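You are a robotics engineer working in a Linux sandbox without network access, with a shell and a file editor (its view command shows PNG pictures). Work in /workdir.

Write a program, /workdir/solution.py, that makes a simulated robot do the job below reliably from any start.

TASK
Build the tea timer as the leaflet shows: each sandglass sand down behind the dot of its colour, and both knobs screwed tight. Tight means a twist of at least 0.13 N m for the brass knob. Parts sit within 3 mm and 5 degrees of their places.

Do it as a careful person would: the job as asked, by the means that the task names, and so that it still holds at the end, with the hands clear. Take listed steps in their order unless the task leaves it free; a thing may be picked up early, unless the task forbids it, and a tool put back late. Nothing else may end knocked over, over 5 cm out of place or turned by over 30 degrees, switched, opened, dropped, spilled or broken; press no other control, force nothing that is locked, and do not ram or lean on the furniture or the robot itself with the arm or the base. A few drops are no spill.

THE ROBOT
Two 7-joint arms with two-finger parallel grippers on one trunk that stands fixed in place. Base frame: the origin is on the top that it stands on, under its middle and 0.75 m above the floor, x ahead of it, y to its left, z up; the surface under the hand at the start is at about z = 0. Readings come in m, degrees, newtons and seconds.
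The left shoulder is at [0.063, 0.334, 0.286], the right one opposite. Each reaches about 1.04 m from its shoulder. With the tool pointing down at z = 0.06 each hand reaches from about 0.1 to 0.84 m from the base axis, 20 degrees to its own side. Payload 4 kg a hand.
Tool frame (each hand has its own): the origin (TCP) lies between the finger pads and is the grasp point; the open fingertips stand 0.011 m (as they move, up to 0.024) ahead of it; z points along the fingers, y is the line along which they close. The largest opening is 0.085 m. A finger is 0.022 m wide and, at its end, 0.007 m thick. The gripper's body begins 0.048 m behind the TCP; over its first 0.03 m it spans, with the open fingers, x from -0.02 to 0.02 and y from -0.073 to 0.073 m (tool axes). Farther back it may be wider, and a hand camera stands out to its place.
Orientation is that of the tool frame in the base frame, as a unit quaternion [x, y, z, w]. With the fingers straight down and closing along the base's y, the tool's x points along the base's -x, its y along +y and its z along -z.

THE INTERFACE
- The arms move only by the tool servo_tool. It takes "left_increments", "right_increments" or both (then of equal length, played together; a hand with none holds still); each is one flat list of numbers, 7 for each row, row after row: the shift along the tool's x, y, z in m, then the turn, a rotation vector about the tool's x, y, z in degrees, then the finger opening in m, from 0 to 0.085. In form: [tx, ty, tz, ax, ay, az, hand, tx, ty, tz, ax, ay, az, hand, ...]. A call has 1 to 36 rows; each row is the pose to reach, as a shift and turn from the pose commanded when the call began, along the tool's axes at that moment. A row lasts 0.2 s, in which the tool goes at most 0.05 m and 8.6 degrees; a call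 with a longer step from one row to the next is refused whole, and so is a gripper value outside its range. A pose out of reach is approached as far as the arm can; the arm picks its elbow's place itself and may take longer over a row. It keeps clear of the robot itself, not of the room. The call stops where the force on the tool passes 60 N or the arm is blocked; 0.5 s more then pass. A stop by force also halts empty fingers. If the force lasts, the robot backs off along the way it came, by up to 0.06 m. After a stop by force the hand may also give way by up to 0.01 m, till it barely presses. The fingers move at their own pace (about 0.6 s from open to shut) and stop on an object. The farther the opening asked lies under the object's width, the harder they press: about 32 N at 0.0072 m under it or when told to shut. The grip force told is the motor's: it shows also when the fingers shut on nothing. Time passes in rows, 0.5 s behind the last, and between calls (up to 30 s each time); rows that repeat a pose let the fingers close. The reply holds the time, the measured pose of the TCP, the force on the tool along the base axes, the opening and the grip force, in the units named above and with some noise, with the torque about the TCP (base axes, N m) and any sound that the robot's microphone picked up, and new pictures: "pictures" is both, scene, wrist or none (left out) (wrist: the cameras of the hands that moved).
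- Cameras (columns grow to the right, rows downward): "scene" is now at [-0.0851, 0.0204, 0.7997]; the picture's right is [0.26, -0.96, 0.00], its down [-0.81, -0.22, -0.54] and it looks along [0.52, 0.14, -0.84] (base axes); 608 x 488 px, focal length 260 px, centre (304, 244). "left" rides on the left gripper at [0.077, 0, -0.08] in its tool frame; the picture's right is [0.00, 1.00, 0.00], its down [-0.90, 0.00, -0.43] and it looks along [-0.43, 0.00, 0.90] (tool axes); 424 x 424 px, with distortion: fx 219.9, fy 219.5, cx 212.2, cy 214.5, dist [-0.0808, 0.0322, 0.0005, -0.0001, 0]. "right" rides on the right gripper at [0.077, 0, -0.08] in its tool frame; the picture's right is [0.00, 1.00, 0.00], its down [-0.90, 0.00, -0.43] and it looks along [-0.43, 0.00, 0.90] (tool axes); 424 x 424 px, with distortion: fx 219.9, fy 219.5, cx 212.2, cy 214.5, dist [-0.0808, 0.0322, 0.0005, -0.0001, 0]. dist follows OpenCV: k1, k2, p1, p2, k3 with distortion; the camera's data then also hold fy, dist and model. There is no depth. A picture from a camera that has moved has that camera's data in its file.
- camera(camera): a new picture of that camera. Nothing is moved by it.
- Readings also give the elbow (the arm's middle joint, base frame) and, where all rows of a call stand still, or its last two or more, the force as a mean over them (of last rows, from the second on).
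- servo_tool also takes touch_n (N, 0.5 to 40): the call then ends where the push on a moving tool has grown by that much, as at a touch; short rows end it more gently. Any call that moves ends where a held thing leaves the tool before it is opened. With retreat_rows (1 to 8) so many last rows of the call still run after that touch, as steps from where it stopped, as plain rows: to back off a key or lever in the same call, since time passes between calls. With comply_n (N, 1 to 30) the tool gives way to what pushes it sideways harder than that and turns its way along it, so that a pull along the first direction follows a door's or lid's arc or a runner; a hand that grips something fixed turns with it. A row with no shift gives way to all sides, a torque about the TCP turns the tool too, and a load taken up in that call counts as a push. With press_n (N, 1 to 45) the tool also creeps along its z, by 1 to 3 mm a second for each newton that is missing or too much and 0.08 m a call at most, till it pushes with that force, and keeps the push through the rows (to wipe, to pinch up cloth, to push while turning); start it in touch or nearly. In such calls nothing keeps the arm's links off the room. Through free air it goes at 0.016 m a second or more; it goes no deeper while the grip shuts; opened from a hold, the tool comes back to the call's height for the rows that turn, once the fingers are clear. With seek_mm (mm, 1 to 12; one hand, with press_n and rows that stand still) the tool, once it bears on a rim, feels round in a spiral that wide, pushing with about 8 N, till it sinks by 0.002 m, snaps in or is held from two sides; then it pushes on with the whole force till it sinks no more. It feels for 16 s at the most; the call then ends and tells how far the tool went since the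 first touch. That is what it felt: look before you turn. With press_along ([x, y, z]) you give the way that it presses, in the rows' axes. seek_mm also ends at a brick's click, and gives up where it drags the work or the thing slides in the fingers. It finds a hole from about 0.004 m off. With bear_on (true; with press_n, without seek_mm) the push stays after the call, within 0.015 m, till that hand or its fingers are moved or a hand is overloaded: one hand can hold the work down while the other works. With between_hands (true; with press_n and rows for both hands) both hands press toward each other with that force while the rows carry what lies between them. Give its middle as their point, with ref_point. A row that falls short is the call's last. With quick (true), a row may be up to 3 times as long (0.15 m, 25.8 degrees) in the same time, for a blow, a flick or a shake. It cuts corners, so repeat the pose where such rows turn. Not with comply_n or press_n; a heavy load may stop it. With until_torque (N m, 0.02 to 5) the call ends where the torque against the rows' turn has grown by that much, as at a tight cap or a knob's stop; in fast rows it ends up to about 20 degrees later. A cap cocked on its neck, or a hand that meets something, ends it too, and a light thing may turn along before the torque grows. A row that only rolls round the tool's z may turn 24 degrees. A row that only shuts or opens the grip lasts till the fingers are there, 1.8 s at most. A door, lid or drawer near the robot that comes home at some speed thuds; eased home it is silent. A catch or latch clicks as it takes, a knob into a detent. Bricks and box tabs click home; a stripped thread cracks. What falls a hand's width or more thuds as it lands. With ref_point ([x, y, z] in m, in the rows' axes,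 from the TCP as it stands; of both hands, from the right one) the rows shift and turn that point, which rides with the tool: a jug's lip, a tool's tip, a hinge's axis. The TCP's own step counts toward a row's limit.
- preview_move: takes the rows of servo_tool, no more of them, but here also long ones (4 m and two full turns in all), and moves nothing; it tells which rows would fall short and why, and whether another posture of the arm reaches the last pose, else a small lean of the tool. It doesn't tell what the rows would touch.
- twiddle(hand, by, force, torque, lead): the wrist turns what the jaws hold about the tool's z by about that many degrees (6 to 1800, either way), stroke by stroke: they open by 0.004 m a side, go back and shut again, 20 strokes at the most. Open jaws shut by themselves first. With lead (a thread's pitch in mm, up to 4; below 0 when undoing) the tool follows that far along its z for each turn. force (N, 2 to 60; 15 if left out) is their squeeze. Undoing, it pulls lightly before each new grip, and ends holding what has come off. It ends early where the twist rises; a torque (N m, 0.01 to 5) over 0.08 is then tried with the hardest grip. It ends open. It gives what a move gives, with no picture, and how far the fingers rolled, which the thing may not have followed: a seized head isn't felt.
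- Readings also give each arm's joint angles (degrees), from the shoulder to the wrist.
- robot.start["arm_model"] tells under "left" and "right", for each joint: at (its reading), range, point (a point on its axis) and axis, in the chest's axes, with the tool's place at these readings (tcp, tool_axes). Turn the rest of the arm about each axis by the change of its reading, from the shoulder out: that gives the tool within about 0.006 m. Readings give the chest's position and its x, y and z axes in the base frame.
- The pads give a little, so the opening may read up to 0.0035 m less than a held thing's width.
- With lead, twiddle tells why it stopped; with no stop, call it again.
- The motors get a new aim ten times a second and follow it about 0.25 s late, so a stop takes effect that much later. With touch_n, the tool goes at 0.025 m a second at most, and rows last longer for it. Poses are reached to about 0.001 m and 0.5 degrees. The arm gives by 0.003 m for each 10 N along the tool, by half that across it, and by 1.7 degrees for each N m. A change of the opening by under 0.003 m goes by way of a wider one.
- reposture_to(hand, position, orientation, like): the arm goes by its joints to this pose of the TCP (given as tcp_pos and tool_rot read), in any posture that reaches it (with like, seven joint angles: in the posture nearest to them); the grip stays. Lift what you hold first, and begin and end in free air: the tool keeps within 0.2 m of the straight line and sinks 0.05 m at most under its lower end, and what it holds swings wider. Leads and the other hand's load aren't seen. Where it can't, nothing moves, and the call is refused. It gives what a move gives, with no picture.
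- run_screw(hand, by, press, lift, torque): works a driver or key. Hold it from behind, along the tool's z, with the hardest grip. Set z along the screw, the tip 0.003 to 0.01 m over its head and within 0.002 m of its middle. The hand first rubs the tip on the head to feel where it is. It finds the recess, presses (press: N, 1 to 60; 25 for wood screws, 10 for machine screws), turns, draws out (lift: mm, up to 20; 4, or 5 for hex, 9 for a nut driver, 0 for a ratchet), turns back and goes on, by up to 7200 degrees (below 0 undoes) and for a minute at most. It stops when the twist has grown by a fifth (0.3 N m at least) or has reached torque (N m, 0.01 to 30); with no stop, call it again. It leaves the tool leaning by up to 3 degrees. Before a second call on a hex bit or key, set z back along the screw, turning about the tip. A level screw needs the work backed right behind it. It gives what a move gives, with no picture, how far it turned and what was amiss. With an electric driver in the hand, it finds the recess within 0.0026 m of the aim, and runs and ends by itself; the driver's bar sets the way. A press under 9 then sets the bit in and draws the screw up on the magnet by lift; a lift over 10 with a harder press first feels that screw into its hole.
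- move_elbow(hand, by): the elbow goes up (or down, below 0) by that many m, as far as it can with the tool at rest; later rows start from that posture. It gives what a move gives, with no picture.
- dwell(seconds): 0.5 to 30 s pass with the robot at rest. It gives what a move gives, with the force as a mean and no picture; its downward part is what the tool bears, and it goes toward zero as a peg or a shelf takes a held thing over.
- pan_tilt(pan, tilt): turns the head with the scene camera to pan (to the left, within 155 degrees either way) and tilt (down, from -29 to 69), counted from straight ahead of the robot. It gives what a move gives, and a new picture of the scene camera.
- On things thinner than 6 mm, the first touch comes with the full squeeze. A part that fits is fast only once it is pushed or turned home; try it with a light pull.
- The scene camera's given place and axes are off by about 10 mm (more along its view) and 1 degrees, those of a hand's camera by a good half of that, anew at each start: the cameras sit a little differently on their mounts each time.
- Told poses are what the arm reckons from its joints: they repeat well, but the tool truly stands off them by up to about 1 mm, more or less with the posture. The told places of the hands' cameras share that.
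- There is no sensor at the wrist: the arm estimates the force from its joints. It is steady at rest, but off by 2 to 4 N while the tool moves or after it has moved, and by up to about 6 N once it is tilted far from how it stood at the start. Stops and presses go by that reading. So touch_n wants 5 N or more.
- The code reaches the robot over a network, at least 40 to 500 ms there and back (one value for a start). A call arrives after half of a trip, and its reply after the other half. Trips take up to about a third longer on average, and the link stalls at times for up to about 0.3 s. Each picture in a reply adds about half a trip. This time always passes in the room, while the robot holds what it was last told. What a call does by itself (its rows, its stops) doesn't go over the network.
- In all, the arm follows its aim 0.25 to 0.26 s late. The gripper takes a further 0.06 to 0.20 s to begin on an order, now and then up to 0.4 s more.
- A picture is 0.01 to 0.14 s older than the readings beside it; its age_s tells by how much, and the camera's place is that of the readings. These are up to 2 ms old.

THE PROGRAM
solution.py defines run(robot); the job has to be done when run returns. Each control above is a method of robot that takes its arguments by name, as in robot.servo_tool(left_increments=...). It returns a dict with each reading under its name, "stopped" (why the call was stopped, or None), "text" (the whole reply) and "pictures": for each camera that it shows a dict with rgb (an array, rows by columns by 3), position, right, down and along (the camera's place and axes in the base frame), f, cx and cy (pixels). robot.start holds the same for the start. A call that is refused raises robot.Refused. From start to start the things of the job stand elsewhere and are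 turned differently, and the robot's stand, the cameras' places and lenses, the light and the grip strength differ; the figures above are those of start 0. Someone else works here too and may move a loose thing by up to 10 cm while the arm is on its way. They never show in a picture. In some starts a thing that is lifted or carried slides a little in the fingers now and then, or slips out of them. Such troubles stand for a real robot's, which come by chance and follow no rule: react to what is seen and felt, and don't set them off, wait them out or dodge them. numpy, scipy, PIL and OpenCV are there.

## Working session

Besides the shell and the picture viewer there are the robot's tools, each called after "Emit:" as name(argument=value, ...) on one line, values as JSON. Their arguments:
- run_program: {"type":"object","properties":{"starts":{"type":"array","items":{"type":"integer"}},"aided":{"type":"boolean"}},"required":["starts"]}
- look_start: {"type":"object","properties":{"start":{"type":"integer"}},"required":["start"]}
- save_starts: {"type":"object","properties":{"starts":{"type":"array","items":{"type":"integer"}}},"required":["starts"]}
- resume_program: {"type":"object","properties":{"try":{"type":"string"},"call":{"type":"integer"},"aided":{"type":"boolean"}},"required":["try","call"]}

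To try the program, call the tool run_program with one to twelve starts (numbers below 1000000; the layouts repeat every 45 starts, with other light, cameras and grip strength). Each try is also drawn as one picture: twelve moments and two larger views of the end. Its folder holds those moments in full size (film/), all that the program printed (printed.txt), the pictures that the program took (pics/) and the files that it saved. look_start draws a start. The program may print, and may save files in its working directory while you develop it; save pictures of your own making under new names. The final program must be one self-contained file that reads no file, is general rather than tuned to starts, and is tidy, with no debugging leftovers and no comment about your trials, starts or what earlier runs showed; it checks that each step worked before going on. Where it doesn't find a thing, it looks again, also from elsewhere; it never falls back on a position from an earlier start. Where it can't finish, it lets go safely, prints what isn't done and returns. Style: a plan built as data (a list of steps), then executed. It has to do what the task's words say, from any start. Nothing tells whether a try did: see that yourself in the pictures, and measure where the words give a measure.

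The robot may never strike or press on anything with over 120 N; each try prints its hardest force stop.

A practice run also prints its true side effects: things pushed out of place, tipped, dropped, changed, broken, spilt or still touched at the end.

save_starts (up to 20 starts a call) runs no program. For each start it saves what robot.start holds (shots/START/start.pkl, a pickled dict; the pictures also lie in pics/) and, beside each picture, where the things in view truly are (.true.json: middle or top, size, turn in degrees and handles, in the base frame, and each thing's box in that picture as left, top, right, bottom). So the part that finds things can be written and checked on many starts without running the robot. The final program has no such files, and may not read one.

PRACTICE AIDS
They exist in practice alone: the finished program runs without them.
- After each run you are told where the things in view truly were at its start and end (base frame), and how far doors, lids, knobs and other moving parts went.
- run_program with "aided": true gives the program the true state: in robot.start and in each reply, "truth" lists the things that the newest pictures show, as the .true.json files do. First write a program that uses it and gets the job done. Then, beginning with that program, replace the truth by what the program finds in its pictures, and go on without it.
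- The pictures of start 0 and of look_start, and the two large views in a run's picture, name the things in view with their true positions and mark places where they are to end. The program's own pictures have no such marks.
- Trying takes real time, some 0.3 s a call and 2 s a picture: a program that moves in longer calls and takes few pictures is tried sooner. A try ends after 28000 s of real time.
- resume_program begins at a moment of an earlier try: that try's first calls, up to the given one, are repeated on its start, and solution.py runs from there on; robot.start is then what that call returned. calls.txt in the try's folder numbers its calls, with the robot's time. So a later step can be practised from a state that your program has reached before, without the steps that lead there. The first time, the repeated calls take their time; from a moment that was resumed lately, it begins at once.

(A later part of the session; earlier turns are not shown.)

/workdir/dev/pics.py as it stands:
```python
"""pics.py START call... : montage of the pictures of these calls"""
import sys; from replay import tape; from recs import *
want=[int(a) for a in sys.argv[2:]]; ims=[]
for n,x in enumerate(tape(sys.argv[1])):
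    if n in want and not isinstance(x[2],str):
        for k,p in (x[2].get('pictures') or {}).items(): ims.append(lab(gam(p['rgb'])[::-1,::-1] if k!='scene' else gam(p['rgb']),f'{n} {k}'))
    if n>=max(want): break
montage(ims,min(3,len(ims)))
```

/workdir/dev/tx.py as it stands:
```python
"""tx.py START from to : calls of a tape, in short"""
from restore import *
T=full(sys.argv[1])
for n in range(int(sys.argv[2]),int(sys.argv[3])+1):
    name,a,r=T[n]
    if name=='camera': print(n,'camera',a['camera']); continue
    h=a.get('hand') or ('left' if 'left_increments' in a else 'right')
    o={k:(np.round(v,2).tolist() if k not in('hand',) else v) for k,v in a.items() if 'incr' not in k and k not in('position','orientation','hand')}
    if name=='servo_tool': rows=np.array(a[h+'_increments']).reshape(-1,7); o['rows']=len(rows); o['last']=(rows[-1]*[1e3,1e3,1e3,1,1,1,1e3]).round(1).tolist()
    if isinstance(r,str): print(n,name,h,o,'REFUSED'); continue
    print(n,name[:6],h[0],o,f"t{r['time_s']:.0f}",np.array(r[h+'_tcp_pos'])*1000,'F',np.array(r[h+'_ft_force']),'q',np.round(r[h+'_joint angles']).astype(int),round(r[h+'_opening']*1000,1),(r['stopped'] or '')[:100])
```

View /workdir/v/a.png

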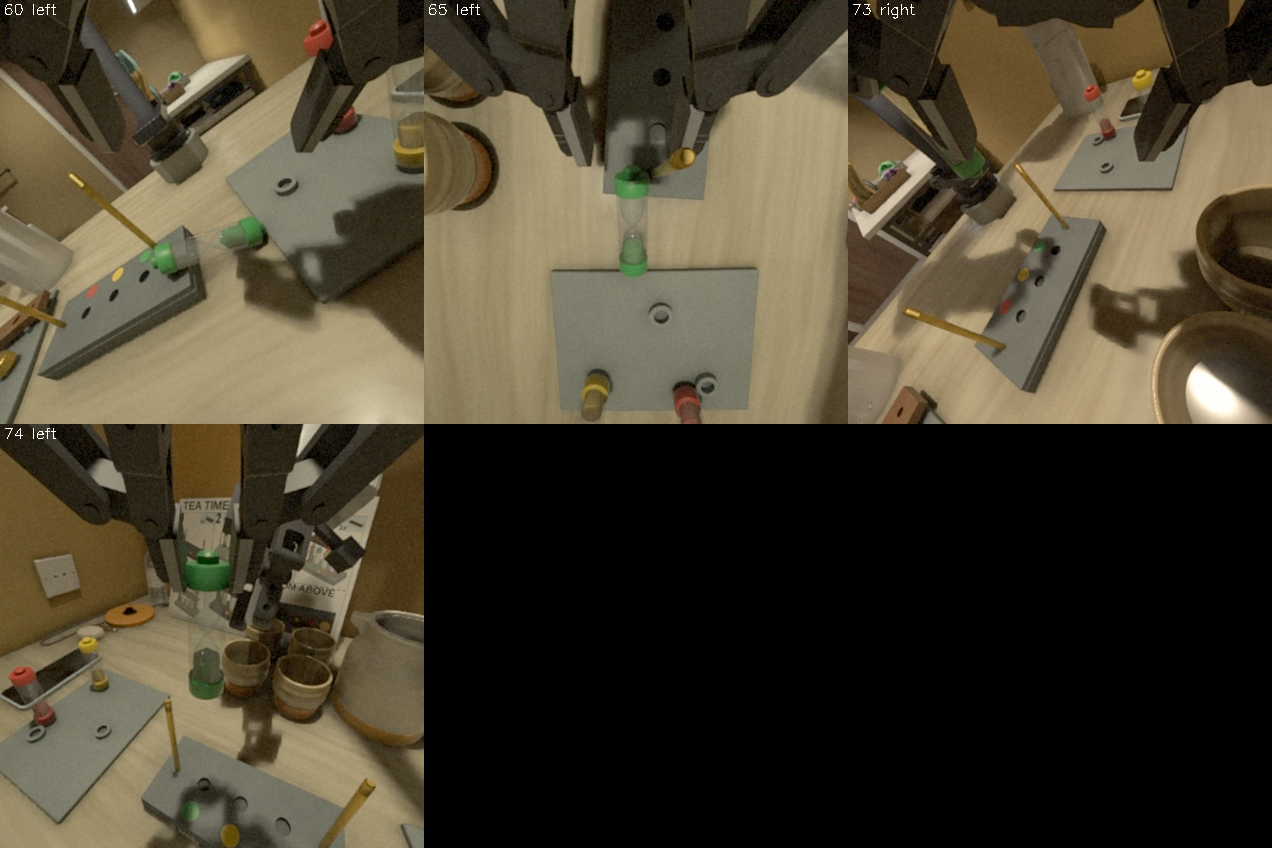

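```bash
cd /workdir && cat src/10_geometry.py src/20_arm.py src/40_parts.py
```

```text
# ---------------------------------------------------------------- geometry

def shift(offset):
    offset = np.asarray(offset, float)
    pose = np.tile(np.eye(4), offset.shape[:-1] + (1, 1))
    pose[..., :3, 3] = offset
    return pose


def spin(vector):
    """Poses that turn by rotation vectors (radians)."""
    vector = np.asarray(vector, float)
    pose = shift(np.zeros_like(vector))
    matrices = Rotation.from_rotvec(vector.reshape(-1, 3)).as_matrix()
    pose[..., :3, :3] = matrices.reshape(vector.shape + (3,))
    return pose


def turn(axis, degrees):
    return spin(np.radians(degrees)[..., None] * axis)


def rotation_vector(pose):
    matrices = pose[..., :3, :3]
    return Rotation.from_matrix(matrices.reshape(-1, 3, 3)).as_rotvec().reshape(matrices.shape[:-1])


def nudge(six):
    """A small shift and turn, given as six numbers."""
    return shift(six[..., :3]) @ spin(six[..., 3:])


def carry(pose, points):
    return points @ np.swapaxes(pose[..., :3, :3], -1, -2) + pose[..., None, :3, 3]


def length(vector):
    return np.linalg.norm(vector, axis=-1)


def unit(vector):
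    return vector / np.maximum(length(vector), 1e-12)[..., None]


def angle(first, second):
    return np.degrees(np.arccos(np.clip(np.sum(unit(first) * unit(second), -1), -1, 1)))


def along(point, axis):
    """Poses at the points with z along the axes, and x pointing upward where it can."""
    axis = unit(np.asarray(axis, float))
    side = unit(np.cross(axis, np.where(np.abs(axis[..., 2:]) > 0.95, X, Z)))
    pose = shift(point + 0 * axis)
    pose[..., :3, :3] = np.stack([np.cross(side, axis), side, axis], -1)
    return pose


def raised(poses, height):
    return shift(Z * height) @ poses


def backed(poses, way):
    return poses @ shift(-Z * way)


def between(start, end, count):
    """Even steps from one pose to another, the first left out."""
    step = np.linalg.inv(start) @ end
    six = np.r_[step[:3, 3], rotation_vector(step)]
    return start @ nudge(np.arange(1, count + 1)[:, None] / count * six)


# A box of half sizes `half`, widened by `radius` round its z and by `pad` all over.
Solid = namedtuple("Solid", "pose half radius pad", defaults=(0.0, 0.0))


def box(low, high, frame=np.eye(4)):
    low, high = np.array(low), np.array(high)
    return Solid(frame @ shift((low + high) / 2), (high - low) / 2)


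def drum(frame, radius, low, high):
    return Solid(frame @ shift(Z * (low + high) / 2), Z * (high - low) / 2, radius)


def capsule(start, end, radius):
    start, end = np.array(start), np.array(end)
    return Solid(along((start + end) / 2, end - start), Z * length(end - start) / 2, 0.0, radius)


def distance(points, solids):
    """How far each point is from the nearest of the solids."""
    flat = points.reshape(-1, 3).T.astype(np.float32)
    nearest = np.full(flat.shape[1], 9.0, np.float32)
    for solid in solids:
        pose = solid.pose.astype(np.float32)
        x, y, z = np.abs(pose[:3, :3].T @ (flat - pose[:3, 3:])) - np.float32(solid.half)[:, None]
        flank = _outside(x, y) - np.float32(solid.radius)
        np.minimum(nearest, _outside(flank, z) - np.float32(solid.pad), out=nearest)
    return nearest.reshape(points.shape[:-1])


def _outside(a, b):
    return np.sqrt(np.maximum(a, 0) ** 2 + np.maximum(b, 0) ** 2) + np.minimum(np.maximum(a, b), 0)


# ---------------------------------------------------------------- the arms

# Balls (mm) that cover a finger, mirrored in x: x, out from the pad, back from the tip, radius.
FINGER_BALLS = np.array([
    (11, 0, 0, 0), (11, 7, 0, 0), (11, 13.5, 7, 0), (7.5, 3.5, 3.5, 3.5), (2, 3.5, 3.5, 3.5),
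    (5, 7, 13, 7), (5, 7, 24, 7), (5, 8, 35, 8), (8, 13, 45, 12), (7, 21, 52, 12)]) * MM
# Balls (mm) that cover the gripper's body and its camera: x, y, z in the tool frame, radius.
BODY_BALLS = np.array([
    (0, 0, -68, 20), (0, 22, -68, 20), (0, -22, -68, 20), (0, 0, -105, 43), (0, 0, -135, 44),
    (0, 0, -170, 47), (0, 0, -215, 50), (0, 0, -260, 52), (-42, 0, -108, 28), (55, 0, -110, 26),
    (82, 0, -103, 31), (60, 22, -162, 33), (60, -22, -162, 33)]) * MM
KNUCKLE = np.array([7, 57, -78, 15]) * MM
LINK_RADII = np.array([65, 65, 70, 80, 65, 60, 60, 70]) * MM
JOINT_MARGIN = 11.0
SWIVELS = np.arange(-90, 91, 15)


def fingertip(opening):
    """How far the fingertips stand ahead of the TCP: the fingers swing on links."""
    return np.sqrt(0.05715 ** 2 - (opening / 2 - 0.0049) ** 2) - 0.032


def hand_balls(opening):
    finger = FINGER_BALLS * (1, 1, -1, 1) + (0, opening / 2, fingertip(opening), 0)
    finger = np.vstack([finger, (finger[-1] + KNUCKLE) / 2, KNUCKLE])
    mirrored = [finger * (x, y, 1, 1) for x in (1, -1) for y in (1, -1)]
    return np.vstack(mirrored + [BODY_BALLS])


def link_centres(shoulder, elbow, wrist):
    """The centres of the balls that cover the upper arm and the forearm."""
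    upper = [shoulder + (elbow - shoulder) * share for share in (0.4, 0.6, 0.8, 1)]
    return np.stack(upper + [elbow + (wrist - elbow) * share for share in (0.25, 0.5, 0.75, 1)], -2)


def ball_gaps(poses, balls, solids):
    """The gaps between the solids and the balls that ride on each pose."""
    return distance(carry(poses, balls[:, :3]), solids) - balls[:, 3]


def crowding(gaps, radii):
    """A cost for narrow gaps, endless at a touch. The bulkier a piece, the more room it wants."""
    return np.where(gaps < 0, np.inf, 3 * np.maximum(1 - gaps / (0.004 + 0.5 * radii), 0) ** 2).max(-1)


class Arm:
    """Kinematics and bulk of one arm, from the robot's own model of it."""

    def __init__(self, name, start):
        model = start["arm_model"][name]
        chest = shift(start["chest position"])
        chest[:3, :3] = np.array(start["chest axes"]).T
        self.at = np.array(model["at"])
        self.low, self.high = np.array(model["range"]).T
        self.points = carry(chest, np.array(model["point"]))
        self.axes = unit(np.array(model["axis"]) @ chest[:3, :3].T)
        self.twists = np.zeros((7, 4, 4))
        self.twists[:, :3, :3] = np.cross(np.eye(3), self.axes[:, None])
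        self.twists[:, :3, 3] = np.cross(self.points, self.axes)
        tool = Rotation.from_matrix(np.array(model["tool_axes"]).T).as_rotvec()
        self.tool = chest @ shift(model["tcp"]) @ spin(tool)
        points, axes, tool = self.frames(np.zeros(7))
        self.signs = np.sign(axes.sum(1))
        self.shoulder = np.r_[points[0, :2], points[1, 2]]
        self.upper, self.fore, self.hand = np.diff([*points[1::2, 2], tool[2, 3]])

    def frames(self, joints):
        """The joints' points and axes, and the tool's pose."""
        change = np.radians(joints - self.at)[..., None, None]
        steps = np.eye(4) + np.sin(change) * self.twists + (1 - np.cos(change)) * (self.twists @ self.twists)
        total, points, axes = np.eye(4), [], []
        for i in range(7):
            total = total @ steps[..., i, :, :]
            points.append(total[..., :3, :3] @ self.points[i] + total[..., :3, 3])
            axes.append(total[..., :3, :3] @ self.axes[i])
        return np.stack(points, -2), np.stack(axes, -2), total @ self.tool

    def postures(self, poses, solids):
        """Rough joint angles for each pose, for all swivels of the elbow, and how awkward they are."""
        poses = poses[..., None, :, :]
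        reach = poses[..., :3, 3] - self.hand * poses[..., :3, 2] - self.shoulder
        span, line = length(reach)[..., None], unit(reach)
        up = unit(Z - line * line[..., 2:])
        swivel = np.radians(SWIVELS)[:, None]
        foot = (self.upper ** 2 - self.fore ** 2 + span ** 2) / (2 * span)
        rise = np.sqrt(np.maximum(self.upper ** 2 - foot ** 2, 0))
        elbow = foot * line + rise * (up * np.cos(swivel) + np.cross(line, up) * np.sin(swivel))
        found = []
        for shoulder_side in (1, -1):
            frame, joints = np.eye(4), []
            for link, side in ((elbow, shoulder_side), (reach - elbow, 1), (poses[..., :3, 2], 1)):
                x, y, z = np.moveaxis((unit(link)[..., None, :] @ frame[..., :3, :3])[..., 0, :], -1, 0)
                joints += [np.degrees(np.arctan2(side * y, side * x)), side * np.degrees(np.arccos(z.clip(-1, 1)))]
                frame = frame @ turn(Z, joints[-2]) @ turn(Y, joints[-1])
            rest = np.swapaxes(frame[..., :3, :3], -1, -2) @ poses[..., :3, :3]
            joints.append(np.degrees(np.arctan2(-rest[..., 1, 0], -rest[..., 0, 0])))
            found.append(np.stack(joints, -1) * self.signs)
        joints = np.concatenate(found, -2)
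        links = link_centres(self.shoulder, self.shoulder + elbow, self.shoulder + reach)
        awkward = (SWIVELS / 60) ** 2 + crowding(distance(links, solids) - LINK_RADII, LINK_RADII)
        return joints, np.tile(awkward, 2) + np.sum((joints[..., [2, 4]] / 150) ** 2, -1) + self.strain(joints)

    def strain(self, joints):
        """A cost that grows toward the joints' ends and a straight wrist, and is endless close to them."""
        room = np.minimum(np.minimum(joints - self.low, self.high - joints).min(-1), joints[..., 5] - 5)
        return np.where(room > JOINT_MARGIN, np.maximum(1 - room / 35, 0) ** 2 * 3, np.inf)

    def follow(self, joints, poses, rounds=2):
        """The joint angles along a row of poses, moving the joints as little as the servo does."""
        track = []
        for pose in poses:
            for _ in range(rounds):
                points, axes, tool = self.frames(joints)
                jacobian = np.concatenate([np.cross(axes, tool[..., None, :3, 3] - points), axes], -1)
                error = np.concatenate([pose[:3, 3] - tool[..., :3, 3],
                                        rotation_vector(pose @ np.linalg.inv(tool))], -1)
                gram = np.swapaxes(jacobian, -1, -2) @ jacobian + 1e-5 * np.eye(6)
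                joints = joints + np.degrees(jacobian @ np.linalg.solve(gram, error[..., None]))[..., 0]
            track.append(joints)
        return np.stack(track, -2)

    def gaps(self, joints, balls, solids):
        """The gaps that the balls of the links and of the hand keep from the solids and from the upper arm."""
        points, _, tool = self.frames(joints)
        links = link_centres(*(points[..., i, :] for i in (1, 3, 5)))
        own = length(carry(tool, balls[:, :3])[..., None, :] - links[..., None, :4, :]) - balls[:, 3:] - LINK_RADII[:4]
        hand = np.minimum(own.min(-1), ball_gaps(tool, balls, solids))
        return np.concatenate([distance(links, solids) - LINK_RADII, hand], -1)

    def solids(self, joints, opening):
        """The arm as an obstacle to the other one."""
        points, _, tool = self.frames(joints)
        palm, camera, mount = carry(tool, np.array([(0, 0, -0.11), (0.07, 0, -0.11), (0.05, 0, -0.17)]))
        fingers = [box((-0.011, opening / 2, -0.025), (0.011, opening / 2 + 0.015, fingertip(opening)), tool @ turn(Z, side))
                   for side in (0, 180)]
        return [capsule(points[1], points[3], 0.075), capsule(points[3], points[5], 0.065),
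                capsule(points[5], palm, 0.06), capsule(camera, mount, 0.05),
                box((-0.022, -0.075, -0.1), (0.022, 0.075, -0.025), tool), *fingers]


# ---------------------------------------------------------------- the parts

GLASS_COLOURS = ("green", "yellow", "red")
FOOT_TOP, ROD_TOP = 0.024, 0.131
SOCKET_Y, ROD_Y = (0.04, 0.0, -0.04), (0.072, -0.072)
DOTS = np.array([(-0.027, y, FOOT_TOP) for y in SOCKET_Y])


def foot_pieces(colours):
    dots = [lathe(colour, [(8.25, z)], x, y) for colour, (x, y, z) in zip(colours, DOTS / MM)]
    rods = [lathe("yellow", profile, 0, y / MM) for y in ROD_Y
            for profile in ([(2.8, FOOT_TOP / MM), (2.8, 120)], [(2.6, 120), (2.6, ROD_TOP / MM)])]
    return dots + rods


def both_ends(colour, *profiles):
    return [lathe(colour, [(r, side * z) for r, z in profile]) for profile in profiles for side in (1, -1)]


def points_mm(xs, ys, zs):
    return np.array(list(itertools.product(xs, ys, zs))) * MM


def leanings(tilts, step=10):
    """Turns that lean a thing's axis by each of the tilts, toward every side."""
    return [turn(Z, bearing) @ turn(Y, tilt) for tilt in tilts for bearing in range(0, 360, step)]


def sand_sign(kind, pose, view, solids):
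    """Whether the lower bulb shows more of the glass's colour than the upper one."""
    caps = [silhouette(view, piece, pose) for piece in kind.pieces[:2]]
    tints = []
    for end in (-1, 1):
        points = carry(pose, points_mm((0, 4, -4), (0, 4, -4), end * np.array([14, 18, 22, 26])))
        pixels = view.project(points)
        clear = view.sees(points, solids) & (beyond(pixels, caps[0]) > 2) & (beyond(pixels, caps[1]) > 2)
        if clear.sum() < 4:
            return 0.0
        tints.append(np.median(sample(view.tints[kind.colour], pixels[clear])))
    return np.clip((tints[0] - tints[1]) / 0.25, -1, 1)


def hole_sign(kind, pose, view, solids):
    """Whether the knob's collar, where it faces the camera, shows its dark hole."""
    points = carry(pose, np.vstack([points_mm((-1, 1), (-1, 1), [-9.4]), lathe(None, [(5.5, -9.4)]).points]))
    if angle(-pose[:3, 2], view.pose[:3, 3] - points[0]) > 60 or not view.sees(points, solids).all():
        return 0.0
    light = sample(view.tints["light"], view.project(points))
    return 2 * ramp(np.median(light[4:]) - light[:4].min(), 0.15, 0.5) - 1


def no_sign(kind, pose, view, solids):
    return 0.0


# A way to hold a part: how little it is liked, and the tool's pose in the part's frame.
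Grasp = namedtuple("Grasp", "cost pose")


def grasps(width, *table, offset=0):
    """Each row: cost, lean off the axis, where the tool's line meets the axis, how far the tips go past it (mm)."""
    return [Grasp(cost, shift((offset * MM, 0, height * MM)) @ turn(Y, 180 + lean) @ shift(Z * (past * MM - fingertip(width))))
            for cost, tilt, height, past in table for lean in {tilt, -tilt}]


@dataclass(eq=False)
class Kind:
    """The build of a sort of part. Its own frame has the origin in its middle and z up as it is to sit."""
    name: str
    colour: str
    pieces: list
    solid: Solid
    inside: np.ndarray    # points that show its colour; a search hangs the first on a coloured spot
    beside: np.ndarray    # points around it that do not
    rests: list           # the ways it may be turned when it is found
    sign: callable        # how much a view speaks for a pose being the right way up, from -1 to 1
    width: float
    grasps: list          # those that will do for building it in
    holds: list           # those that only get it off the table
    spins: range = range(0, 360, 15)    # turns about its axis that leave it the same


def sandglass(colour):
    tube = lathe(None, [(11, -30.5), (11, 30.5)])
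    return Kind(colour + " sandglass", colour,
                both_ends(colour, [(11.9, 30.4), (11.9, 42.3)], [(6, 42.3), (5.5, 48)]) + [tube],
                drum(np.eye(4), 0.012, -0.048, 0.048),
                inside=points_mm((0, 6, -6), (0, 6, -6), (37, -37)),
                beside=np.vstack([points_mm((-16, 16), (-16, 16), (-37, 0, 37)), points_mm([0], [0], (-60, 0, 60))]),
                rests=[np.eye(4)] + leanings((68, 79, 90, 101, 112)), sign=sand_sign, width=0.024,
                grasps=grasps(0.024, (0, 0, 36, 12), (0.7, 20, 35, 9), (2, 35, 32, 4)),
                holds=grasps(0.024, (0, 90, -36, 9), (0.7, 72, -36, 6), (0.7, 108, -36, 6), (1.5, 55, -36, 3.5),
                             (1.5, 125, -36, 3.5), (2.5, 90, -8, 9), (3, 70, -8, 6), (3, 110, -8, 6),
                             (1, 180, -36, 12), (1.7, 160, -35, 9)))


GLASSES = {colour: sandglass(colour) for colour in GLASS_COLOURS}
PILLAR = Kind("pillar", "walnut",
              both_ends("walnut", [(7.5, 30.5), (9.6, 34.3), (9.6, 42.4)])
              + [lathe("walnut", [(6.5, -30), (8.8, -17), (9.3, 0), (8.8, 17), (6.5, 30)])],
              drum(np.eye(4), 0.01, -0.0425, 0.0425),
              inside=points_mm([0], [0], (0, 12, -12, 24, -24, 36, -36)),
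              beside=np.vstack([points_mm((-14, 14), (-14, 14), (-30, 0, 30)), points_mm((-4, 4), (-4, 4), (-54, 54))]),
              rests=[np.eye(4)] + leanings((70, 80, 90)), sign=no_sign, width=0.0195,
              grasps=grasps(0.0195, (0, 0, 36, 20), (0.7, 20, 32, 14), (2, 35, 32, 6)),
              holds=grasps(0.0195, (0, 90, -34, 7), (0.7, 72, -34, 4), (0.7, 108, -34, 4), (2, 90, -5, 7)))
PLATE = Kind("top plate", "walnut", [Piece(points_mm((-87, 87), (-20, 20), (-5.5, 5.5)), "walnut")],
             box((-0.087, -0.02, -0.0055), (0.087, 0.02, 0.0055)),
             inside=points_mm((0, 20, -20, 56, -56, 80, -80), (0, 13, -13), [0]),
             beside=np.vstack([points_mm((-70, 0, 70), (-29, 29), [0]), points_mm((-96, 96), (-12, 0, 12), [0])]),
             rests=[turn(Z, bearing) for bearing in range(0, 180, 4)],
             sign=no_sign, width=0.04, spins=range(0, 360, 180),
             grasps=grasps(0.04, (0, 0, 0, 8), (1, 15, 0, 6), (2, 30, 0, 4), (2.5, 45, 0, 2), (1.5, 0, 0, 3.5)),
             holds=[grasp for offset in (35, -35, 60, -60)
                    for grasp in grasps(0.04, (0, 0, 0, 7), (0.5, 15, 0, 6), (1, 30, 0, 4), (1.5, 45, 0, 2), offset=offset)])
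KNOB = Kind("brass knob", "yellow",
            [lathe("yellow", [(12.7, -2.8), (13.3, -2), (13.3, 8.7), (12.6, 9.6)]), lathe("yellow", [(7, -9.4), (7, -2.5)])],
            drum(np.eye(4), 0.0135, -0.0095, 0.0095),
            inside=points_mm((0, 7, -7), (0, 7, -7), (3.4, 0, 7)),
            beside=np.vstack([points_mm((-17, 17), (-17, 17), [3]), points_mm((-6, 6), (-6, 6), (-19, 19))]),
            rests=[np.eye(4), turn(X, 180)] + leanings([90], 30), sign=hole_sign, width=0.0267,
            grasps=grasps(0.0267, (0, 0, 3.4, 7), (1, 20, 3.4, 6), (2, 35, 3.4, 4), (2.5, 55, 3.4, 4),
                          (3, 72, 3.4, 6), (3.5, 90, 3.4, 8)),
            holds=grasps(0.0267, (0, 90, 3.4, 8), (0.3, 108, 3.4, 6), (0.8, 125, 3.4, 4), (1, 72, 3.4, 6),
                         (1, 160, 3.4, 3), (1.5, 180, 3.4, 4)))
KINDS = [PLATE, *GLASSES.values(), PILLAR, KNOB]


def lowest(kind, poses):
    return carry(poses, np.vstack([piece.points for piece in kind.pieces]))[..., 2].min(-1)


def placed(kind, pose):
    return kind.solid._replace(pose=pose)
```

```bash
cd /workdir && for s in 453 470 474 476 481 483 487 489 490 491 494; do echo "== $s"; grep -E "RAISE|STOP|TXT|MOVED|LOST|REFUSED|no view|slide off|PRESS|seated False|handed" runs/015_start$s/log.txt | grep -v "torque asked" | cut -c1-170; tail -1 runs/015_start$s/printed.txt; done
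```

```text
== 453
[155 t315] handed over left 0.69 open 0.0239 [-0.7  0.  49.1] [  0.2   0.  -57.3]
[211 t424]   PRESS {} F [2.3 1.2 3.2] at [244.9 121.2  73.1]
[259 t514]   PRESS {} F [-3.9 -2.1  3.6] at [246.3 -22.7 114.9]
[263 t522]   PRESS {} F [-2.4 -2.2  7.5] at [246.2 -22.7  68.4]
[267 t527]   slide off [ 0.6  0.1 -2.6] [ 60.5  20.5  -1.6 107.4   0.4  51.6  12.6]
[311 t604]   PRESS {} F [-1.8 -0.6  1.9] at [245.3  50.2 127.7]
[314 t608]   PRESS {} F [-1.7 -0.4  7.3] at [245.8  49.4 125.1]
[319 t613]   PRESS {} F [-1.8 -1.3  7.1] at [245.7  50.  124.7]
[320 t617] STOP servo_tool stopped in row 6 (left hand): it sank and bears again, or is held from two sides; the commanded pose is now the measured one
[320 t617] TXT stopped in row 6 (left hand): it sank and bears again, or is held from two sides; the commanded pose is now the measured one
[321 t618]   PRESS {'seek_mm': 2} F [-1.4 -2.6  2.5] at [246.1  51.4 119.1]
[364 t687]   PRESS {} F [-1.4  2.1  6.7] at [245.5 122.4 135.9]
[406 t766]   PRESS {} F [-1.8 -1.1  7. ] at [245.  -22.  134.8]
480 calls 130 pics 1222 s sim 1867 s real 74 s cpu
== 470
[118 t260] handed over right 0.30/0.10 open 0.024 [ 0.4  0.  49.5] [ -0.5   0.  -57.3]
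[300 t622]   PRESS {} F [2.1 2.  8.9] at [245.5  99.6 125. ]
[305 t628]   PRESS {} F [1.  2.  7.4] at [245.7  99.7 125. ]
[306 t632] STOP servo_tool stopped in row 6 (left hand): it sank and bears again, or is held from two sides; the commanded pose is now the measured one
[306 t632] TXT stopped in row 6 (left hand): it sank and bears again, or is held from two sides; the commanded pose is now the measured one
[307 t633]   PRESS {'seek_mm': 2} F [0.7 0.6 1.6] at [245.9 101.4 119.6]
[311 t638]   PRESS {} F [0.4 2.  6.4] at [245.6 100.4 119.6]
[312 t644] STOP servo_tool stopped in row 6 (left hand): it sank and bears again, or is held from two sides; the commanded pose is now the measured one
[312 t644] TXT stopped in row 6 (left hand): it sank and bears again, or is held from two sides; the commanded pose is now the measured one
[313 t645]   PRESS {'seek_mm': 2} F [-0.1  0.5  1.7] at [244.3  99.8 113.6]
457 calls 128 pics 1248 s sim 1904 s real 70 s cpu
== 474
[77 t176] handed over left 0.80 open 0.0236 [11.6  0.  48.8] [-19.8   0.  -53.8]
[79 t182] RAISE route the right arm has no free way
[79 t182] RAISE route the right arm has no free way
[358 t728] STOP reposture_to stopped (left hand): the held thing left the tool; the commanded pose is now the measured one
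[358 t728] TXT heard: thud
[358 t728] RAISE bring the left arm was stopped: stopped (left hand): the held thing left the tool; the commanded pose is now the measured one
[362 t740] MOVED brass knob 28 [0.318, -0.003, 0.01] 0
[386 t790]   slide off [-3.2  0.1 -0.5] [55.5 47.3 -1.9 89.6  8.3 62.  13. ]
470 calls 131 pics 1252 s sim 1850 s real 79 s cpu
== 476
[278 t581]   PRESS {} F [-1.7  2.2  7.5] at [295.4  -0.5 125.8]
[283 t586]   PRESS {} F [-0.9  3.3  7.5] at [295.4  -0.4 126.1]
[284 t591] STOP servo_tool stopped in row 6 (left hand): it sank and bears again, or is held from two sides; the commanded pose is now the measured one
[284 t591] TXT stopped in row 6 (left hand): it sank and bears again, or is held from two sides; the commanded pose is now the measured one
[285 t592]   PRESS {'seek_mm': 2} F [ 1.4  0.5 -1.1] at [295.3   1.2 115.2]
[365 t740] handed over right 0.18/0.07 open 0.0264 [ 0.2  0.  20.9] [ -0.3   0.  -57.3]
440 calls 126 pics 1212 s sim 1802 s real 67 s cpu
== 481
[285 t599]   PRESS {} F [-1.   2.6  7.2] at [295.4  -0.7 126. ]
[290 t604]   PRESS {} F [-1.6  1.8  7.8] at [295.5  -0.5 125.7]
[291 t611] STOP servo_tool stopped in row 6 (left hand): it sank and bears again, or is held from two sides; the commanded pose is now the measured one
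[291 t611] TXT stopped in row 6 (left hand): it sank and bears again, or is held from two sides; the commanded pose is now the measured one
[292 t612]   PRESS {'seek_mm': 2} F [ 0.3 -0.6 -0.3] at [296.    0.4 114.8]
[318 t658] MOVED brass knob 54 [0.386, -0.108, 0.014] 90
[318 t658] RAISE pick the brass knob is no longer where it was seen
[365 t756]   PRESS {} F [0.  2.8 5.7] at [295.1 -72.4 136.7]
[369 t763]   slide off [ 0.9 -1.5 -3.4] [-26.6  68.1  -9.4 118.5 -52.4  78.9  -0.5]
[404 t836]   PRESS {} F [-1.8  2.6  6.6] at [294.8  71.8 135.3]
468 calls 134 pics 1294 s sim 1889 s real 67 s cpu
== 483
[80 t209] handed over left 0.68 open 0.024 [ 0.2  0.  49.2] [ -0.1   0.  -57.3]
[295 t653] RAISE route the right arm has no free way
[334 t737] MOVED brass knob 66 [0.318, -0.211, 0.018] 0
[334 t737] RAISE pick the brass knob is no longer where it was seen
495 calls 133 pics 1405 s sim 1917 s real 70 s cpu
== 487
[119 t243] handed over left 0.71 open 0.0239 [ 0.1  0.  49.3] [ -0.1   0.  -57.3]
[158 t316] STOP reposture_to stopped (right hand): the held thing left the tool; the commanded pose is now the measured one
[158 t316] TXT heard: thud
[158 t316] RAISE hand_over the right arm was stopped: stopped (right hand): the held thing left the tool; the commanded pose is now the measured one
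[162 t324] MOVED red sandglass 136 [0.255, 0.074, 0.012] 90
[196 t397] handed over left 0.81 open 0.0239 [-0.2  0.  48.5] [  0.2   0.  -57.3]
[327 t661] RAISE pick the top plate slipped out of the fingers
[329 t663] STOP reposture_to stopped (left hand): the held thing left the tool; the commanded pose is now the measured one
[337 t682] MOVED tea bag 126 [0.323, -0.756, 0.01] None
[365 t747] RAISE route the right arm has no free way
[378 t773]   PRESS {} F [-0.9 -0.6  6.4] at [245.3 -51.3 125. ]
[383 t777]   PRESS {} F [-0.6 -0.3  6.7] at [245.  -50.7 124.8]
[384 t784] STOP servo_tool stopped in row 6 (left hand): it sank and bears again, or is held from two sides; the commanded pose is now the measured one
[384 t784] TXT stopped in row 6 (left hand): it sank and bears again, or is held from two sides; the commanded pose is now the measured one
[385 t785]   PRESS {'seek_mm': 2} F [-0.8 -1.8 -0.2] at [245.9 -48.9 113.7]
539 calls 145 pics 1371 s sim 2028 s real 82 s cpu
== 489
[80 t187] handed over left 0.78 open 0.0236 [ 0.   0.  48.7] [ -0.1   0.  -57.3]
[174 t362] seated False 0.75 [-1.6 -1.  -3. ] err[-0.9 -0.7 -2.5] tilt 1/0 foot [294.7 -99.8] 0.0 s0.65
[217 t455]   PRESS {} F [ 1.3 -4.   2.6] at [295.1 -28.8  85.6]
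[268 t556]   PRESS {} F [-2.9  5.8  4.9] at [ 295.4 -172.2  121.7]
[269 t561]   slide off [ 0.3  0.9 -2. ] [ 72.8  35.9  20.2 102.2 -42.3  33.2  65.9]
[362 t732]   PRESS {} F [-2.2  2.2  7.5] at [293.1 -29.9 137.7]
[365 t734]   slide off [ 0.9 -0.6 -2.5] [ 56.   24.7  -1.  102.4   0.3  52.3   3. ]
[370 t740]   PRESS {} F [-1.4  0.7  6.5] at [293.4 -29.6 137.7]
[372 t758]   PRESS {'seek_mm': 2} F [1.9 3.8 8. ] at [293.2 -29.2 133.3]
[415 t836]   slide off [ 0.1 -0.5  2.9] [  76.6   44.4    1.1   70.8   19.6   71.9 -113. ]
490 calls 131 pics 1307 s sim 1944 s real 77 s cpu
== 490
[63 t179]   slide off [0.5 0.5 2.3] [54.1 47.8 -1.8 89.2  3.  43.5 43.9]
[65 t183]   slide off [-3.8 -1.  -4. ] [53.7 46.1 -2.2 88.6  2.7 46.1 43.9]
[67 t185] REFUSED reposture_to it found no way there; nothing moved
[67 t185] RAISE call reposture_to was refused: it found no way there; nothing moved
[77 t216] handed over left 0.75 open 0.0239 [-0.2  0.  49.2] [  0.    0.  -57.3]
[171 t439]   PRESS {} F [-0.8 -2.2  7.2] at [246.  -90.5  67. ]
[296 t752] RAISE route the right arm has no free way
[309 t786]   PRESS {} F [-0.3  0.9  7.6] at [246.2 -51.  123.6]
[314 t793]   PRESS {} F [0.  1.3 7.5] at [246.4 -51.1 123.8]
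[315 t805] STOP servo_tool stopped in row 6 (left hand): it sank and bears again, or is held from two sides; the commanded pose is now the measured one
[315 t805] TXT stopped in row 6 (left hand): it sank and bears again, or is held from two sides; the commanded pose is now the measured one
[316 t807]   PRESS {'seek_mm': 2} F [2.9 0.5 2.3] at [246.1 -49.4 112.2]
465 calls 128 pics 1455 s sim 2005 s real 75 s cpu
== 491
[324 t666] handed over right 0.50 open 0.0262 [-0.2  0.  21.1] [  0.2   0.  -57.3]
[365 t742] STOP servo_tool stopped in row 1 (left hand): the held thing left the tool; the commanded pose is now the measured one
[365 t742] RAISE pick the brass knob slipped out of the fingers
487 calls 143 pics 1307 s sim 1913 s real 77 s cpu
== 494
[121 t272] handed over left 0.72 open 0.0238 [-0.7  0.  49.5] [ -0.2   0.  -57.3]
[276 t573] MOVED tea bag 63 [0.26, -0.808, 0.01] None
[292 t609] RAISE route the right arm has no free way
[292 t609] RAISE route the right arm has no free way
[292 t609] RAISE route the right arm has no free way
[292 t609] RAISE route the right arm has no free way
[292 t609] RAISE route the right arm has no free way
[293 t609] REFUSED reposture_to it found no way there; nothing moved
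[293 t609] RAISE call reposture_to was refused: it found no way there; nothing moved
487 calls 130 pics 1332 s sim 1974 s real 88 s cpu
```

```bash
cd /workdir/dev && sed -n 1,12p ../runs/015_start490/log.txt | cut -c1-200; python tx.py ../runs/015_start490 56 72 | cut -c1-220; python pics.py ../runs/015_start490 53 55 57 61 62 73
```

```text
[16 t49] calib left [ 0.8  1.3 -4.1] [ 0.   0.1 -0. ] [245.7 -50.5  -0. ] 0.89
[25 t72] calib right [-5.   5.1  5.1] [0.2 0.2 0.3] [245.2 -50.4  -0. ] 0.89
[32 t90] review 3 red sandglass 0.98 err[ 0.7 -0.5 -1.1] tilt 0/0 | yellow sandglass 0.89 err[ 0.8 -0.5 -0.4] tilt 0/0 | green sandglass 0.86 err[ 1.3 -0.6 -0.6] tilt 91/90
[43 t120] review 3 top plate 0.93 err[-0.  -1.7 -1.8] tilt 0/0 | pillar 0.94 err[ 0.6 -1.  -0.2] tilt 0/0 | brass knob 0.91 err[-0.5 -1.6 -2.3] tilt 0/0 | pillar 0.81 err[-0.  -1.  -0.3] tilt 0/0 | br
[54 t153] review 3 green sandglass 0.95 err[0.7 0.  0.2] tilt 89/90
[54 t153] choose green sandglass [367.7  62.   12.2] right 6.4 lean 90 open 42
[63 t179]   slide off [0.5 0.5 2.3] [54.1 47.8 -1.8 89.2  3.  43.5 43.9]
[65 t183]   slide off [-3.8 -1.  -4. ] [53.7 46.1 -2.2 88.6  2.7 46.1 43.9]
[66 t185] picked right open 0.0239 grip 29.9 in hand [-36.6   0.   19.5] [-57.3   0.   -0.3]
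[67 t185] REFUSED reposture_to it found no way there; nothing moved
[67 t185] RAISE call reposture_to was refused: it found no way there; nothing moved
[77 t216]   let go [380.6   0.9 341.3]
56 servo_ r {'rows': 4, 'last': [0.0, 0.0, 0.0, 0.0, 0.0, 0.0, 42.0]} t164 [ 427.6 -302.7  673.9] F [ 0.1 -1.8  0.4] q [  4 -22   0  80   0  65   0] 41.6 
57 repost r {'like': [27.84, 6.54, -0.27, 86.17, 0.38, 58.99, 24.06]} t167 [509.4 -90.7 416.3] F [-1.1 -1.5  1.7] q [27  7 -2 86  1 59 23] 41.6 
58 repost r {'like': [52.18, 35.18, -0.34, 92.14, 1.07, 53.27, 47.92]} t169 [360.7  56.1 129.3] F [-0.1 -1.   1.6] q [52 35 -2 92  2 53 47] 41.6 
59 repost r {'like': [55.15, 42.42, -0.11, 87.0, 0.91, 51.2, 45.21]} t171 [360.7  98.9  87.4] F [-1.5 -0.9  0.5] q [54 43 -2 87  2 52 44] 41.6 
60 servo_ r {'rows': 5, 'last': [-0.3, -0.2, 20.1, 0.1, 0.3, 0.0, 42.0]} t173 [360.4  98.1  67.2] F [-1.8 -2.4  0.9] q [54 44 -2 88  2 49 44] 41.6 
61 camera right
62 servo_ r {'rows': 1, 'last': [-0.3, 0.2, -0.3, -0.0, 0.2, -0.1, 42.0]} t175 [360.5  97.3  67.6] F [-2.1 -1.9  0.1] q [54 44 -2 89  2 48 44] 41.6 
63 servo_ r {'touch_n': 7, 'rows': 14, 'last': [0.2, 0.2, 40.1, 0.1, -0.4, -0.1, 42.0]} t179 [361.3  97.8  29.8] F [-1.9 -1.3  5.5] q [54 48 -2 89  3 44 44] 42.0 
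64 servo_ r {'rows': 4, 'last': [0.0, 0.0, 0.0, 0.0, 0.0, 0.0, 15.0]} t181 [364.5  98.5  31.5] F [ 2.1 -0.4  5. ] q [54 48 -2 89  3 44 44] 23.9 
65 servo_ r {'rows': 6, 'last': [-0.2, 0.1, -20.0, -0.0, -0.0, 0.0, 15.0]} t183 [360.7  97.5  47.5] F [ 0.3 -0.1 -2.4] q [54 46 -2 89  3 46 44] 23.9 
66 servo_ r {'rows': 3, 'last': [-0.7, -0.2, -50.0, 0.0, 0.0, -0.0, 15.0]} t185 [361.3  97.5  97.4] F [-0.4  1.  -0.8] q [53 42 -3 86  3 53 44] 23.9 
67 reposture_to right {'like': [12.64, 7.45, 0.08, 112.15, -51.71, 61.06, -75.88]} REFUSED
68 repost r {'like': [69.33, 21.69, -5.12, 87.03, 2.1, 72.18, 26.25]} t189 [190.9  97.4 267.5] F [-0.4  0.5 -3.4] q [68 22 -6 87  3 72 26] 23.9 
69 repost r {'like': [12.64, 7.45, 0.08, 112.15, -51.71, 61.06, -75.88]} t196 [380.3 -39.9 328.2] F [-1.  -1.6 -0.6] q [ 14   8   2 112 -52  61 -76] 23.9 
70 servo_ l {'rows': 4, 'last': [0.0, 0.0, 0.0, 0.0, 0.0, 0.0, 36.0]} t198 [427.9 302.8 674.4] F [ 1.3  5.1 -1.3] q [  5 -22   0  80   1  65   0] 36.3 
71 repost l {'like': [9.32, 1.99, 3.57, 101.07, -46.4, 76.8, 80.35]} t203 [380.2  76.3 416.5] F [ 0.7  2.1 -1. ] q [ 10   2   4 101 -46  77  80] 35.9 
72 camera left
```

View /workdir/v/a.png

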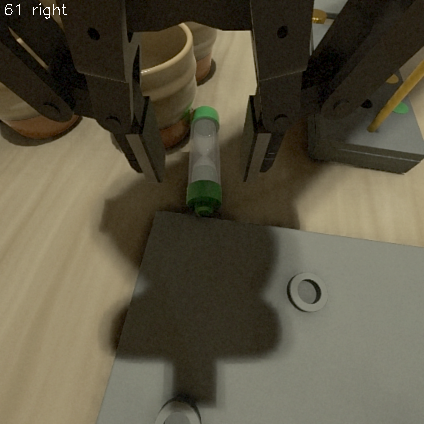

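```bash
cd /workdir && cat dev/sub.py dev/kinsim.py dev/ks.sh dev/fake.py build.py
```

```text
def sub(p,*pairs):
    p='/workdir/'+p; s=open(p).read()
    for a,b in pairs:
        if isinstance(a,tuple):
            i=s.index(a[0]); j=s.index(a[1],i) if a[1] else len(s); s=s[:i]+b+s[j:]
        else:
            assert s.count(a)==1,(p,a,s.count(a)); s=s.replace(a,b)
    open(p,'w').write(s)
"""kinsim.py starts : the whole plan on a kinematic stand-in with perfect sight (start+100: lying parts the other way round)"""
import lib; from lib import *
import sys,pickle,truth,time
np.set_printoptions(precision=2,suppress=True,linewidth=200)
KN={'turned pillar':PILLAR,'walnut top plate':PLATE,'brass knob':KNOB,**{k.name:k for k in GLASSES.values()}}
class Fake:
    class Refused(Exception): pass
    def __init__(s,n):
        s.start=pickle.load(open(f'/workdir/shots/{n%100}/start.pkl','rb')); s.st=dict(s.start); s.arms={h:Arm(h,s.start) for h in HANDS}; s.calls=0; s.foot=shift(truth.foot(n%100))
        T=[]; s.parts=[]; s.held=None; s.tw=0
        for t in truth.things(n%100):
            if t['name'] in KN and not any(length(np.array(t['centre'])-u['centre'])<0.005 for u in T): T.append(t)
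        for t in T:
            k=KN[t['name']]; P=shift(t['centre'])
            s.parts.append([k,P@turn(Z,t['yaw']) if k is PLATE else P if t['tilt']<10 else P@turn(Z,t['yaw']+(90 if n//100%2==0 else -90))@turn(Y,t['tilt'])])
        s.note=''
        if n>=1000:
            rng=np.random.default_rng(n)
            while True:
                p=s.parts[rng.integers(len(s.parts))]; P=shift(unit(rng.normal(size=3)*(1,1,0))*rng.uniform(0.03,0.1))@p[1]
                so=surroundings(s.foot)+[box((-0.04,-0.09,0),(0.04,0.09,0.13),s.foot),drum(np.eye(4),0.1,0,1)]+[drum(shift((0.06,y,0)),0.06,0,1) for y in(.33,-.33)]+[placed(*q) for q in s.parts if q is not p]
                if distance(carry(P,np.vstack([x.points for x in p[0].pieces]+[p[0].inside])),so).min()>0.015: p[1]=P; s.note=f'{p[0].name}->{(P[:2,3]-s.foot[:2,3]).round(2)}'; break
    def tool(s,h): return s.arms[h].frames(np.array(s.st[h+'_joint angles']))[2]
    def put(s,h,q):
        T=s.arms[h].frames(q)[2]; s.st=dict(s.st); s.calls+=1
        s.st.update({h+'_joint angles':list(q),h+'_tcp_pos':list(T[:3,3]),h+'_tool_rot':list(Rotation.from_matrix(T[:3,:3]).as_quat()),'stopped':None})
        if s.held and s.held[0]==h: s.held[1][1]=T@s.held[2]
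        return s.st
    def reposture_to(s,hand,position,orientation,like):
        out.extend(['J6']*int(abs(like[5])<15)); s.st['time_s']+=np.abs(np.array(like)-s.st[hand+'_joint angles']).max()/20+.7; return s.put(hand,np.array(like))
    def servo_tool(s,**a):
        h='left' if 'left_increments' in a else 'right'; r=np.array(a[h+'_increments']).reshape(-1,7); q=np.array(s.st[h+'_joint angles'])
        P=s.tool(h)@nudge(np.c_[r[:,:3],np.radians(r[:,3:6])]); s.st['time_s']+=.2*len(r)+.7; o=r[-1,6]
        if s.held and s.held[0]==h:
            k=s.held[1][0]
            if o>k.width:
                p=s.held[1]; s.held=(other(h),p,np.linalg.inv(s.tool(other(h)))@p[1]) if s.st[other(h)+'_opening']==k.width else None
            else:
                o=k.width
                if 'touch_n' in a: P=P[:max(1,(lowest(k,P@s.held[2])>0).sum())]
        else:
            for p in s.parts:
                if o<p[0].width and distance(carry(s.tool(h),np.array([[0,0,0.018]])),[placed(*p)])[0]<0.001: s.held=s.held or (h,p,np.linalg.inv(s.tool(h))@p[1]); o=p[0].width
        s.st[h+'_opening']=o; Q=s.arms[h].follow(q,P)
        if (np.minimum(Q-s.arms[h].low,s.arms[h].high-Q)<2).any(): out.append('LIMIT')
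        return s.put(h,Q[-1])
    def dwell(s,seconds): return s.st
    def twiddle(s,hand,**a):
        s.tw+=1; s.servo_tool(**{hand+'_increments':[v for i in range(1,9) for v in(0,0,0,0,0,22.5*i,0.041)]}); s.st['stopped']='torque asked for' if s.tw%2==0 else None; return s.st
class V:
    def __init__(s,T): s.told=T; s.c=carry(T,CAMERA[None])[0]
    def ray(s,p): return unit(p-s.c)
Rig.snap=lambda s,h,m:V(s.pose(h))
lib.fit=lambda pieces,pose,*a,**k:Fit(pose,1.0)
lib.borne_out=lambda *a:1.0
lib.spot_foot=lambda *a:(1,F.foot,GLASS_COLOURS)
lib.calibrate=lambda *a:Fit(F.foot,1)
Bench.anchor=lambda *a:np.eye(4); Bench.shows_foot=lambda *a:True
for k in KINDS: k.sign=no_sign
def review(s,views,centre,span,guess=None):
    if len(views)<3: out.append(f'v{len(views)}')
    ps=[Sighting(k,P,1.0) for k,P in F.parts if not(F.held and F.held[1][1] is P) and distance(P[:3,3]*(1,1,0),s.timer())>0]
    s.loose=ps; return sorted(ps,key=lambda p:length(p.pose[:3,3]-centre))
Bench.review=review
def lower(s,seat): s.rig.slide(s.held.hand,s.aim(seat,seat.height))
Job.lower=lower
def wrap(cls,n,after):
    raw=getattr(cls,n)
    def f(s,*a,**k): r=raw(s,*a,**k); after(s,r,*a); return r
    setattr(cls,n,f)
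wrap(Job,'pick',lambda s,r,p,v,k:out.append(f"| {p.kind.name[:2]} {k.hand[0]}{angle(k.way.pose[:3,2],-p.pose[:3,2]):.0f}:{k.cost:.1f}"))
wrap(Job,'meeting',lambda s,r,g:out.append(f"PASS {r[0].cost:.1f}+{r[1].cost:.1f}"))
def watched(s,r,seat):
    h=s.held.hand; c=V(s.rig.pose(other(h))).c; t=s.bench.seat_pose(seat._replace(height=lowest(seat.kind,shift(Z*seat.entry))+0.01))[:3,3]; ray=unit(t-c)
    out.append(f"w{length(t-c)*100:.0f}/{angle(ray,-Z):.0f}/{min(angle(ray*(1,1,0),s.rig.pose(h)[:3,1]*k) for k in(1,-1)):.0f}")
wrap(Job,'bring',watched)
rr=Rig.route
def route(s,h,g,b):
    try: return rr(s,h,g,b)
    except NoWay: out.append('NOROUTE'); raise
Rig.route=route
lib.print=lambda t:out.append('['+t+']') if 'built' not in t else 0
if __name__=='__main__':
  for n in map(int,sys.argv[1:]):
    F=Fake(n); out=[]; t0=time.time(); run(F); print(n,F.note,' '.join(out)[:900],f"|| {F.calls}c {F.st['time_s']:.0f}s {time.time()-t0:.0f}cpu",flush=True)
#!/bin/bash
# ks.sh starts : kinsim on two cores
export OMP_NUM_THREADS=1 OPENBLAS_NUM_THREADS=1
printf '%s\n' "$@" | xargs -P2 -n1 timeout 280 python kinsim.py 2>&1 | sed 's/NOROUTE/N/g; s/Try \([0-9]\) to [^:]*:/T\1/g' | cut -c1-${W:-330}
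"""kinematic stand-in for the robot, for offline checks"""
import pickle,numpy as np,sys
sys.path.insert(0,'/workdir'); import truth
import solution as S
from scipy.spatial.transform import Rotation
class Fake:
    class Refused(Exception): pass
    def __init__(s,n):
        s.start=pickle.load(open(f'/workdir/shots/{n}/start.pkl','rb')); s.start['truth']=truth.things(n)
        s.st=dict(s.start); s.arms={h:S.Arm(h,s.start) for h in S.HANDS}; s.calls=0
    def put(s,h,q):
        T=s.arms[h].frames(q)[2]; s.st=dict(s.st); s.calls+=1
        s.st.update({h+'_joint angles':list(q),h+'_tcp_pos':list(T[:3,3]),h+'_tool_rot':list(Rotation.from_matrix(T[:3,:3]).as_quat()),'stopped':None}); return s.st
    def reposture_to(s,hand,position,orientation,like):
        s.st['time_s']+=np.abs(np.array(like)-s.st[hand+'_joint angles']).max()/20+.7; return s.put(hand,np.array(like))
    def servo_tool(s,**a):
        h='left' if 'left_increments' in a else 'right'; r=np.array(a[h+'_increments']).reshape(-1,7); q=np.array(s.st[h+'_joint angles'])
        P=s.arms[h].frames(q)[2]@S.nudge(np.c_[r[:,:3],np.radians(r[:,3:6])]); s.st['time_s']+=.2*len(r)+.7; s.st[h+'_opening']=r[-1,6]
        return s.put(h,s.arms[h].follow(q,P)[-1])
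    def camera(s,camera): return {'pictures':s.start['pictures']}
if __name__=='__main__':
    import os; os.chdir('/tmp')
    for n in sys.argv[1:]: print('==',n); f=Fake(int(n)); S.run(f); print(f.calls)
#!/usr/bin/env python
"""build.py [extra files...]: concatenates src/*.py (and dev extras) into solution.py"""
import glob,sys,os
os.chdir(os.path.dirname(os.path.abspath(__file__)))
lib=''.join(open(f).read() for f in sorted(glob.glob('src/*.py'))).rstrip()+'\n'
open('dev/lib.py','w').write(lib)
open('solution.py','w').write(lib+''.join('\n\n'+open(f).read() for f in sys.argv[1:]))
print(len(lib.splitlines()),'lines')
```

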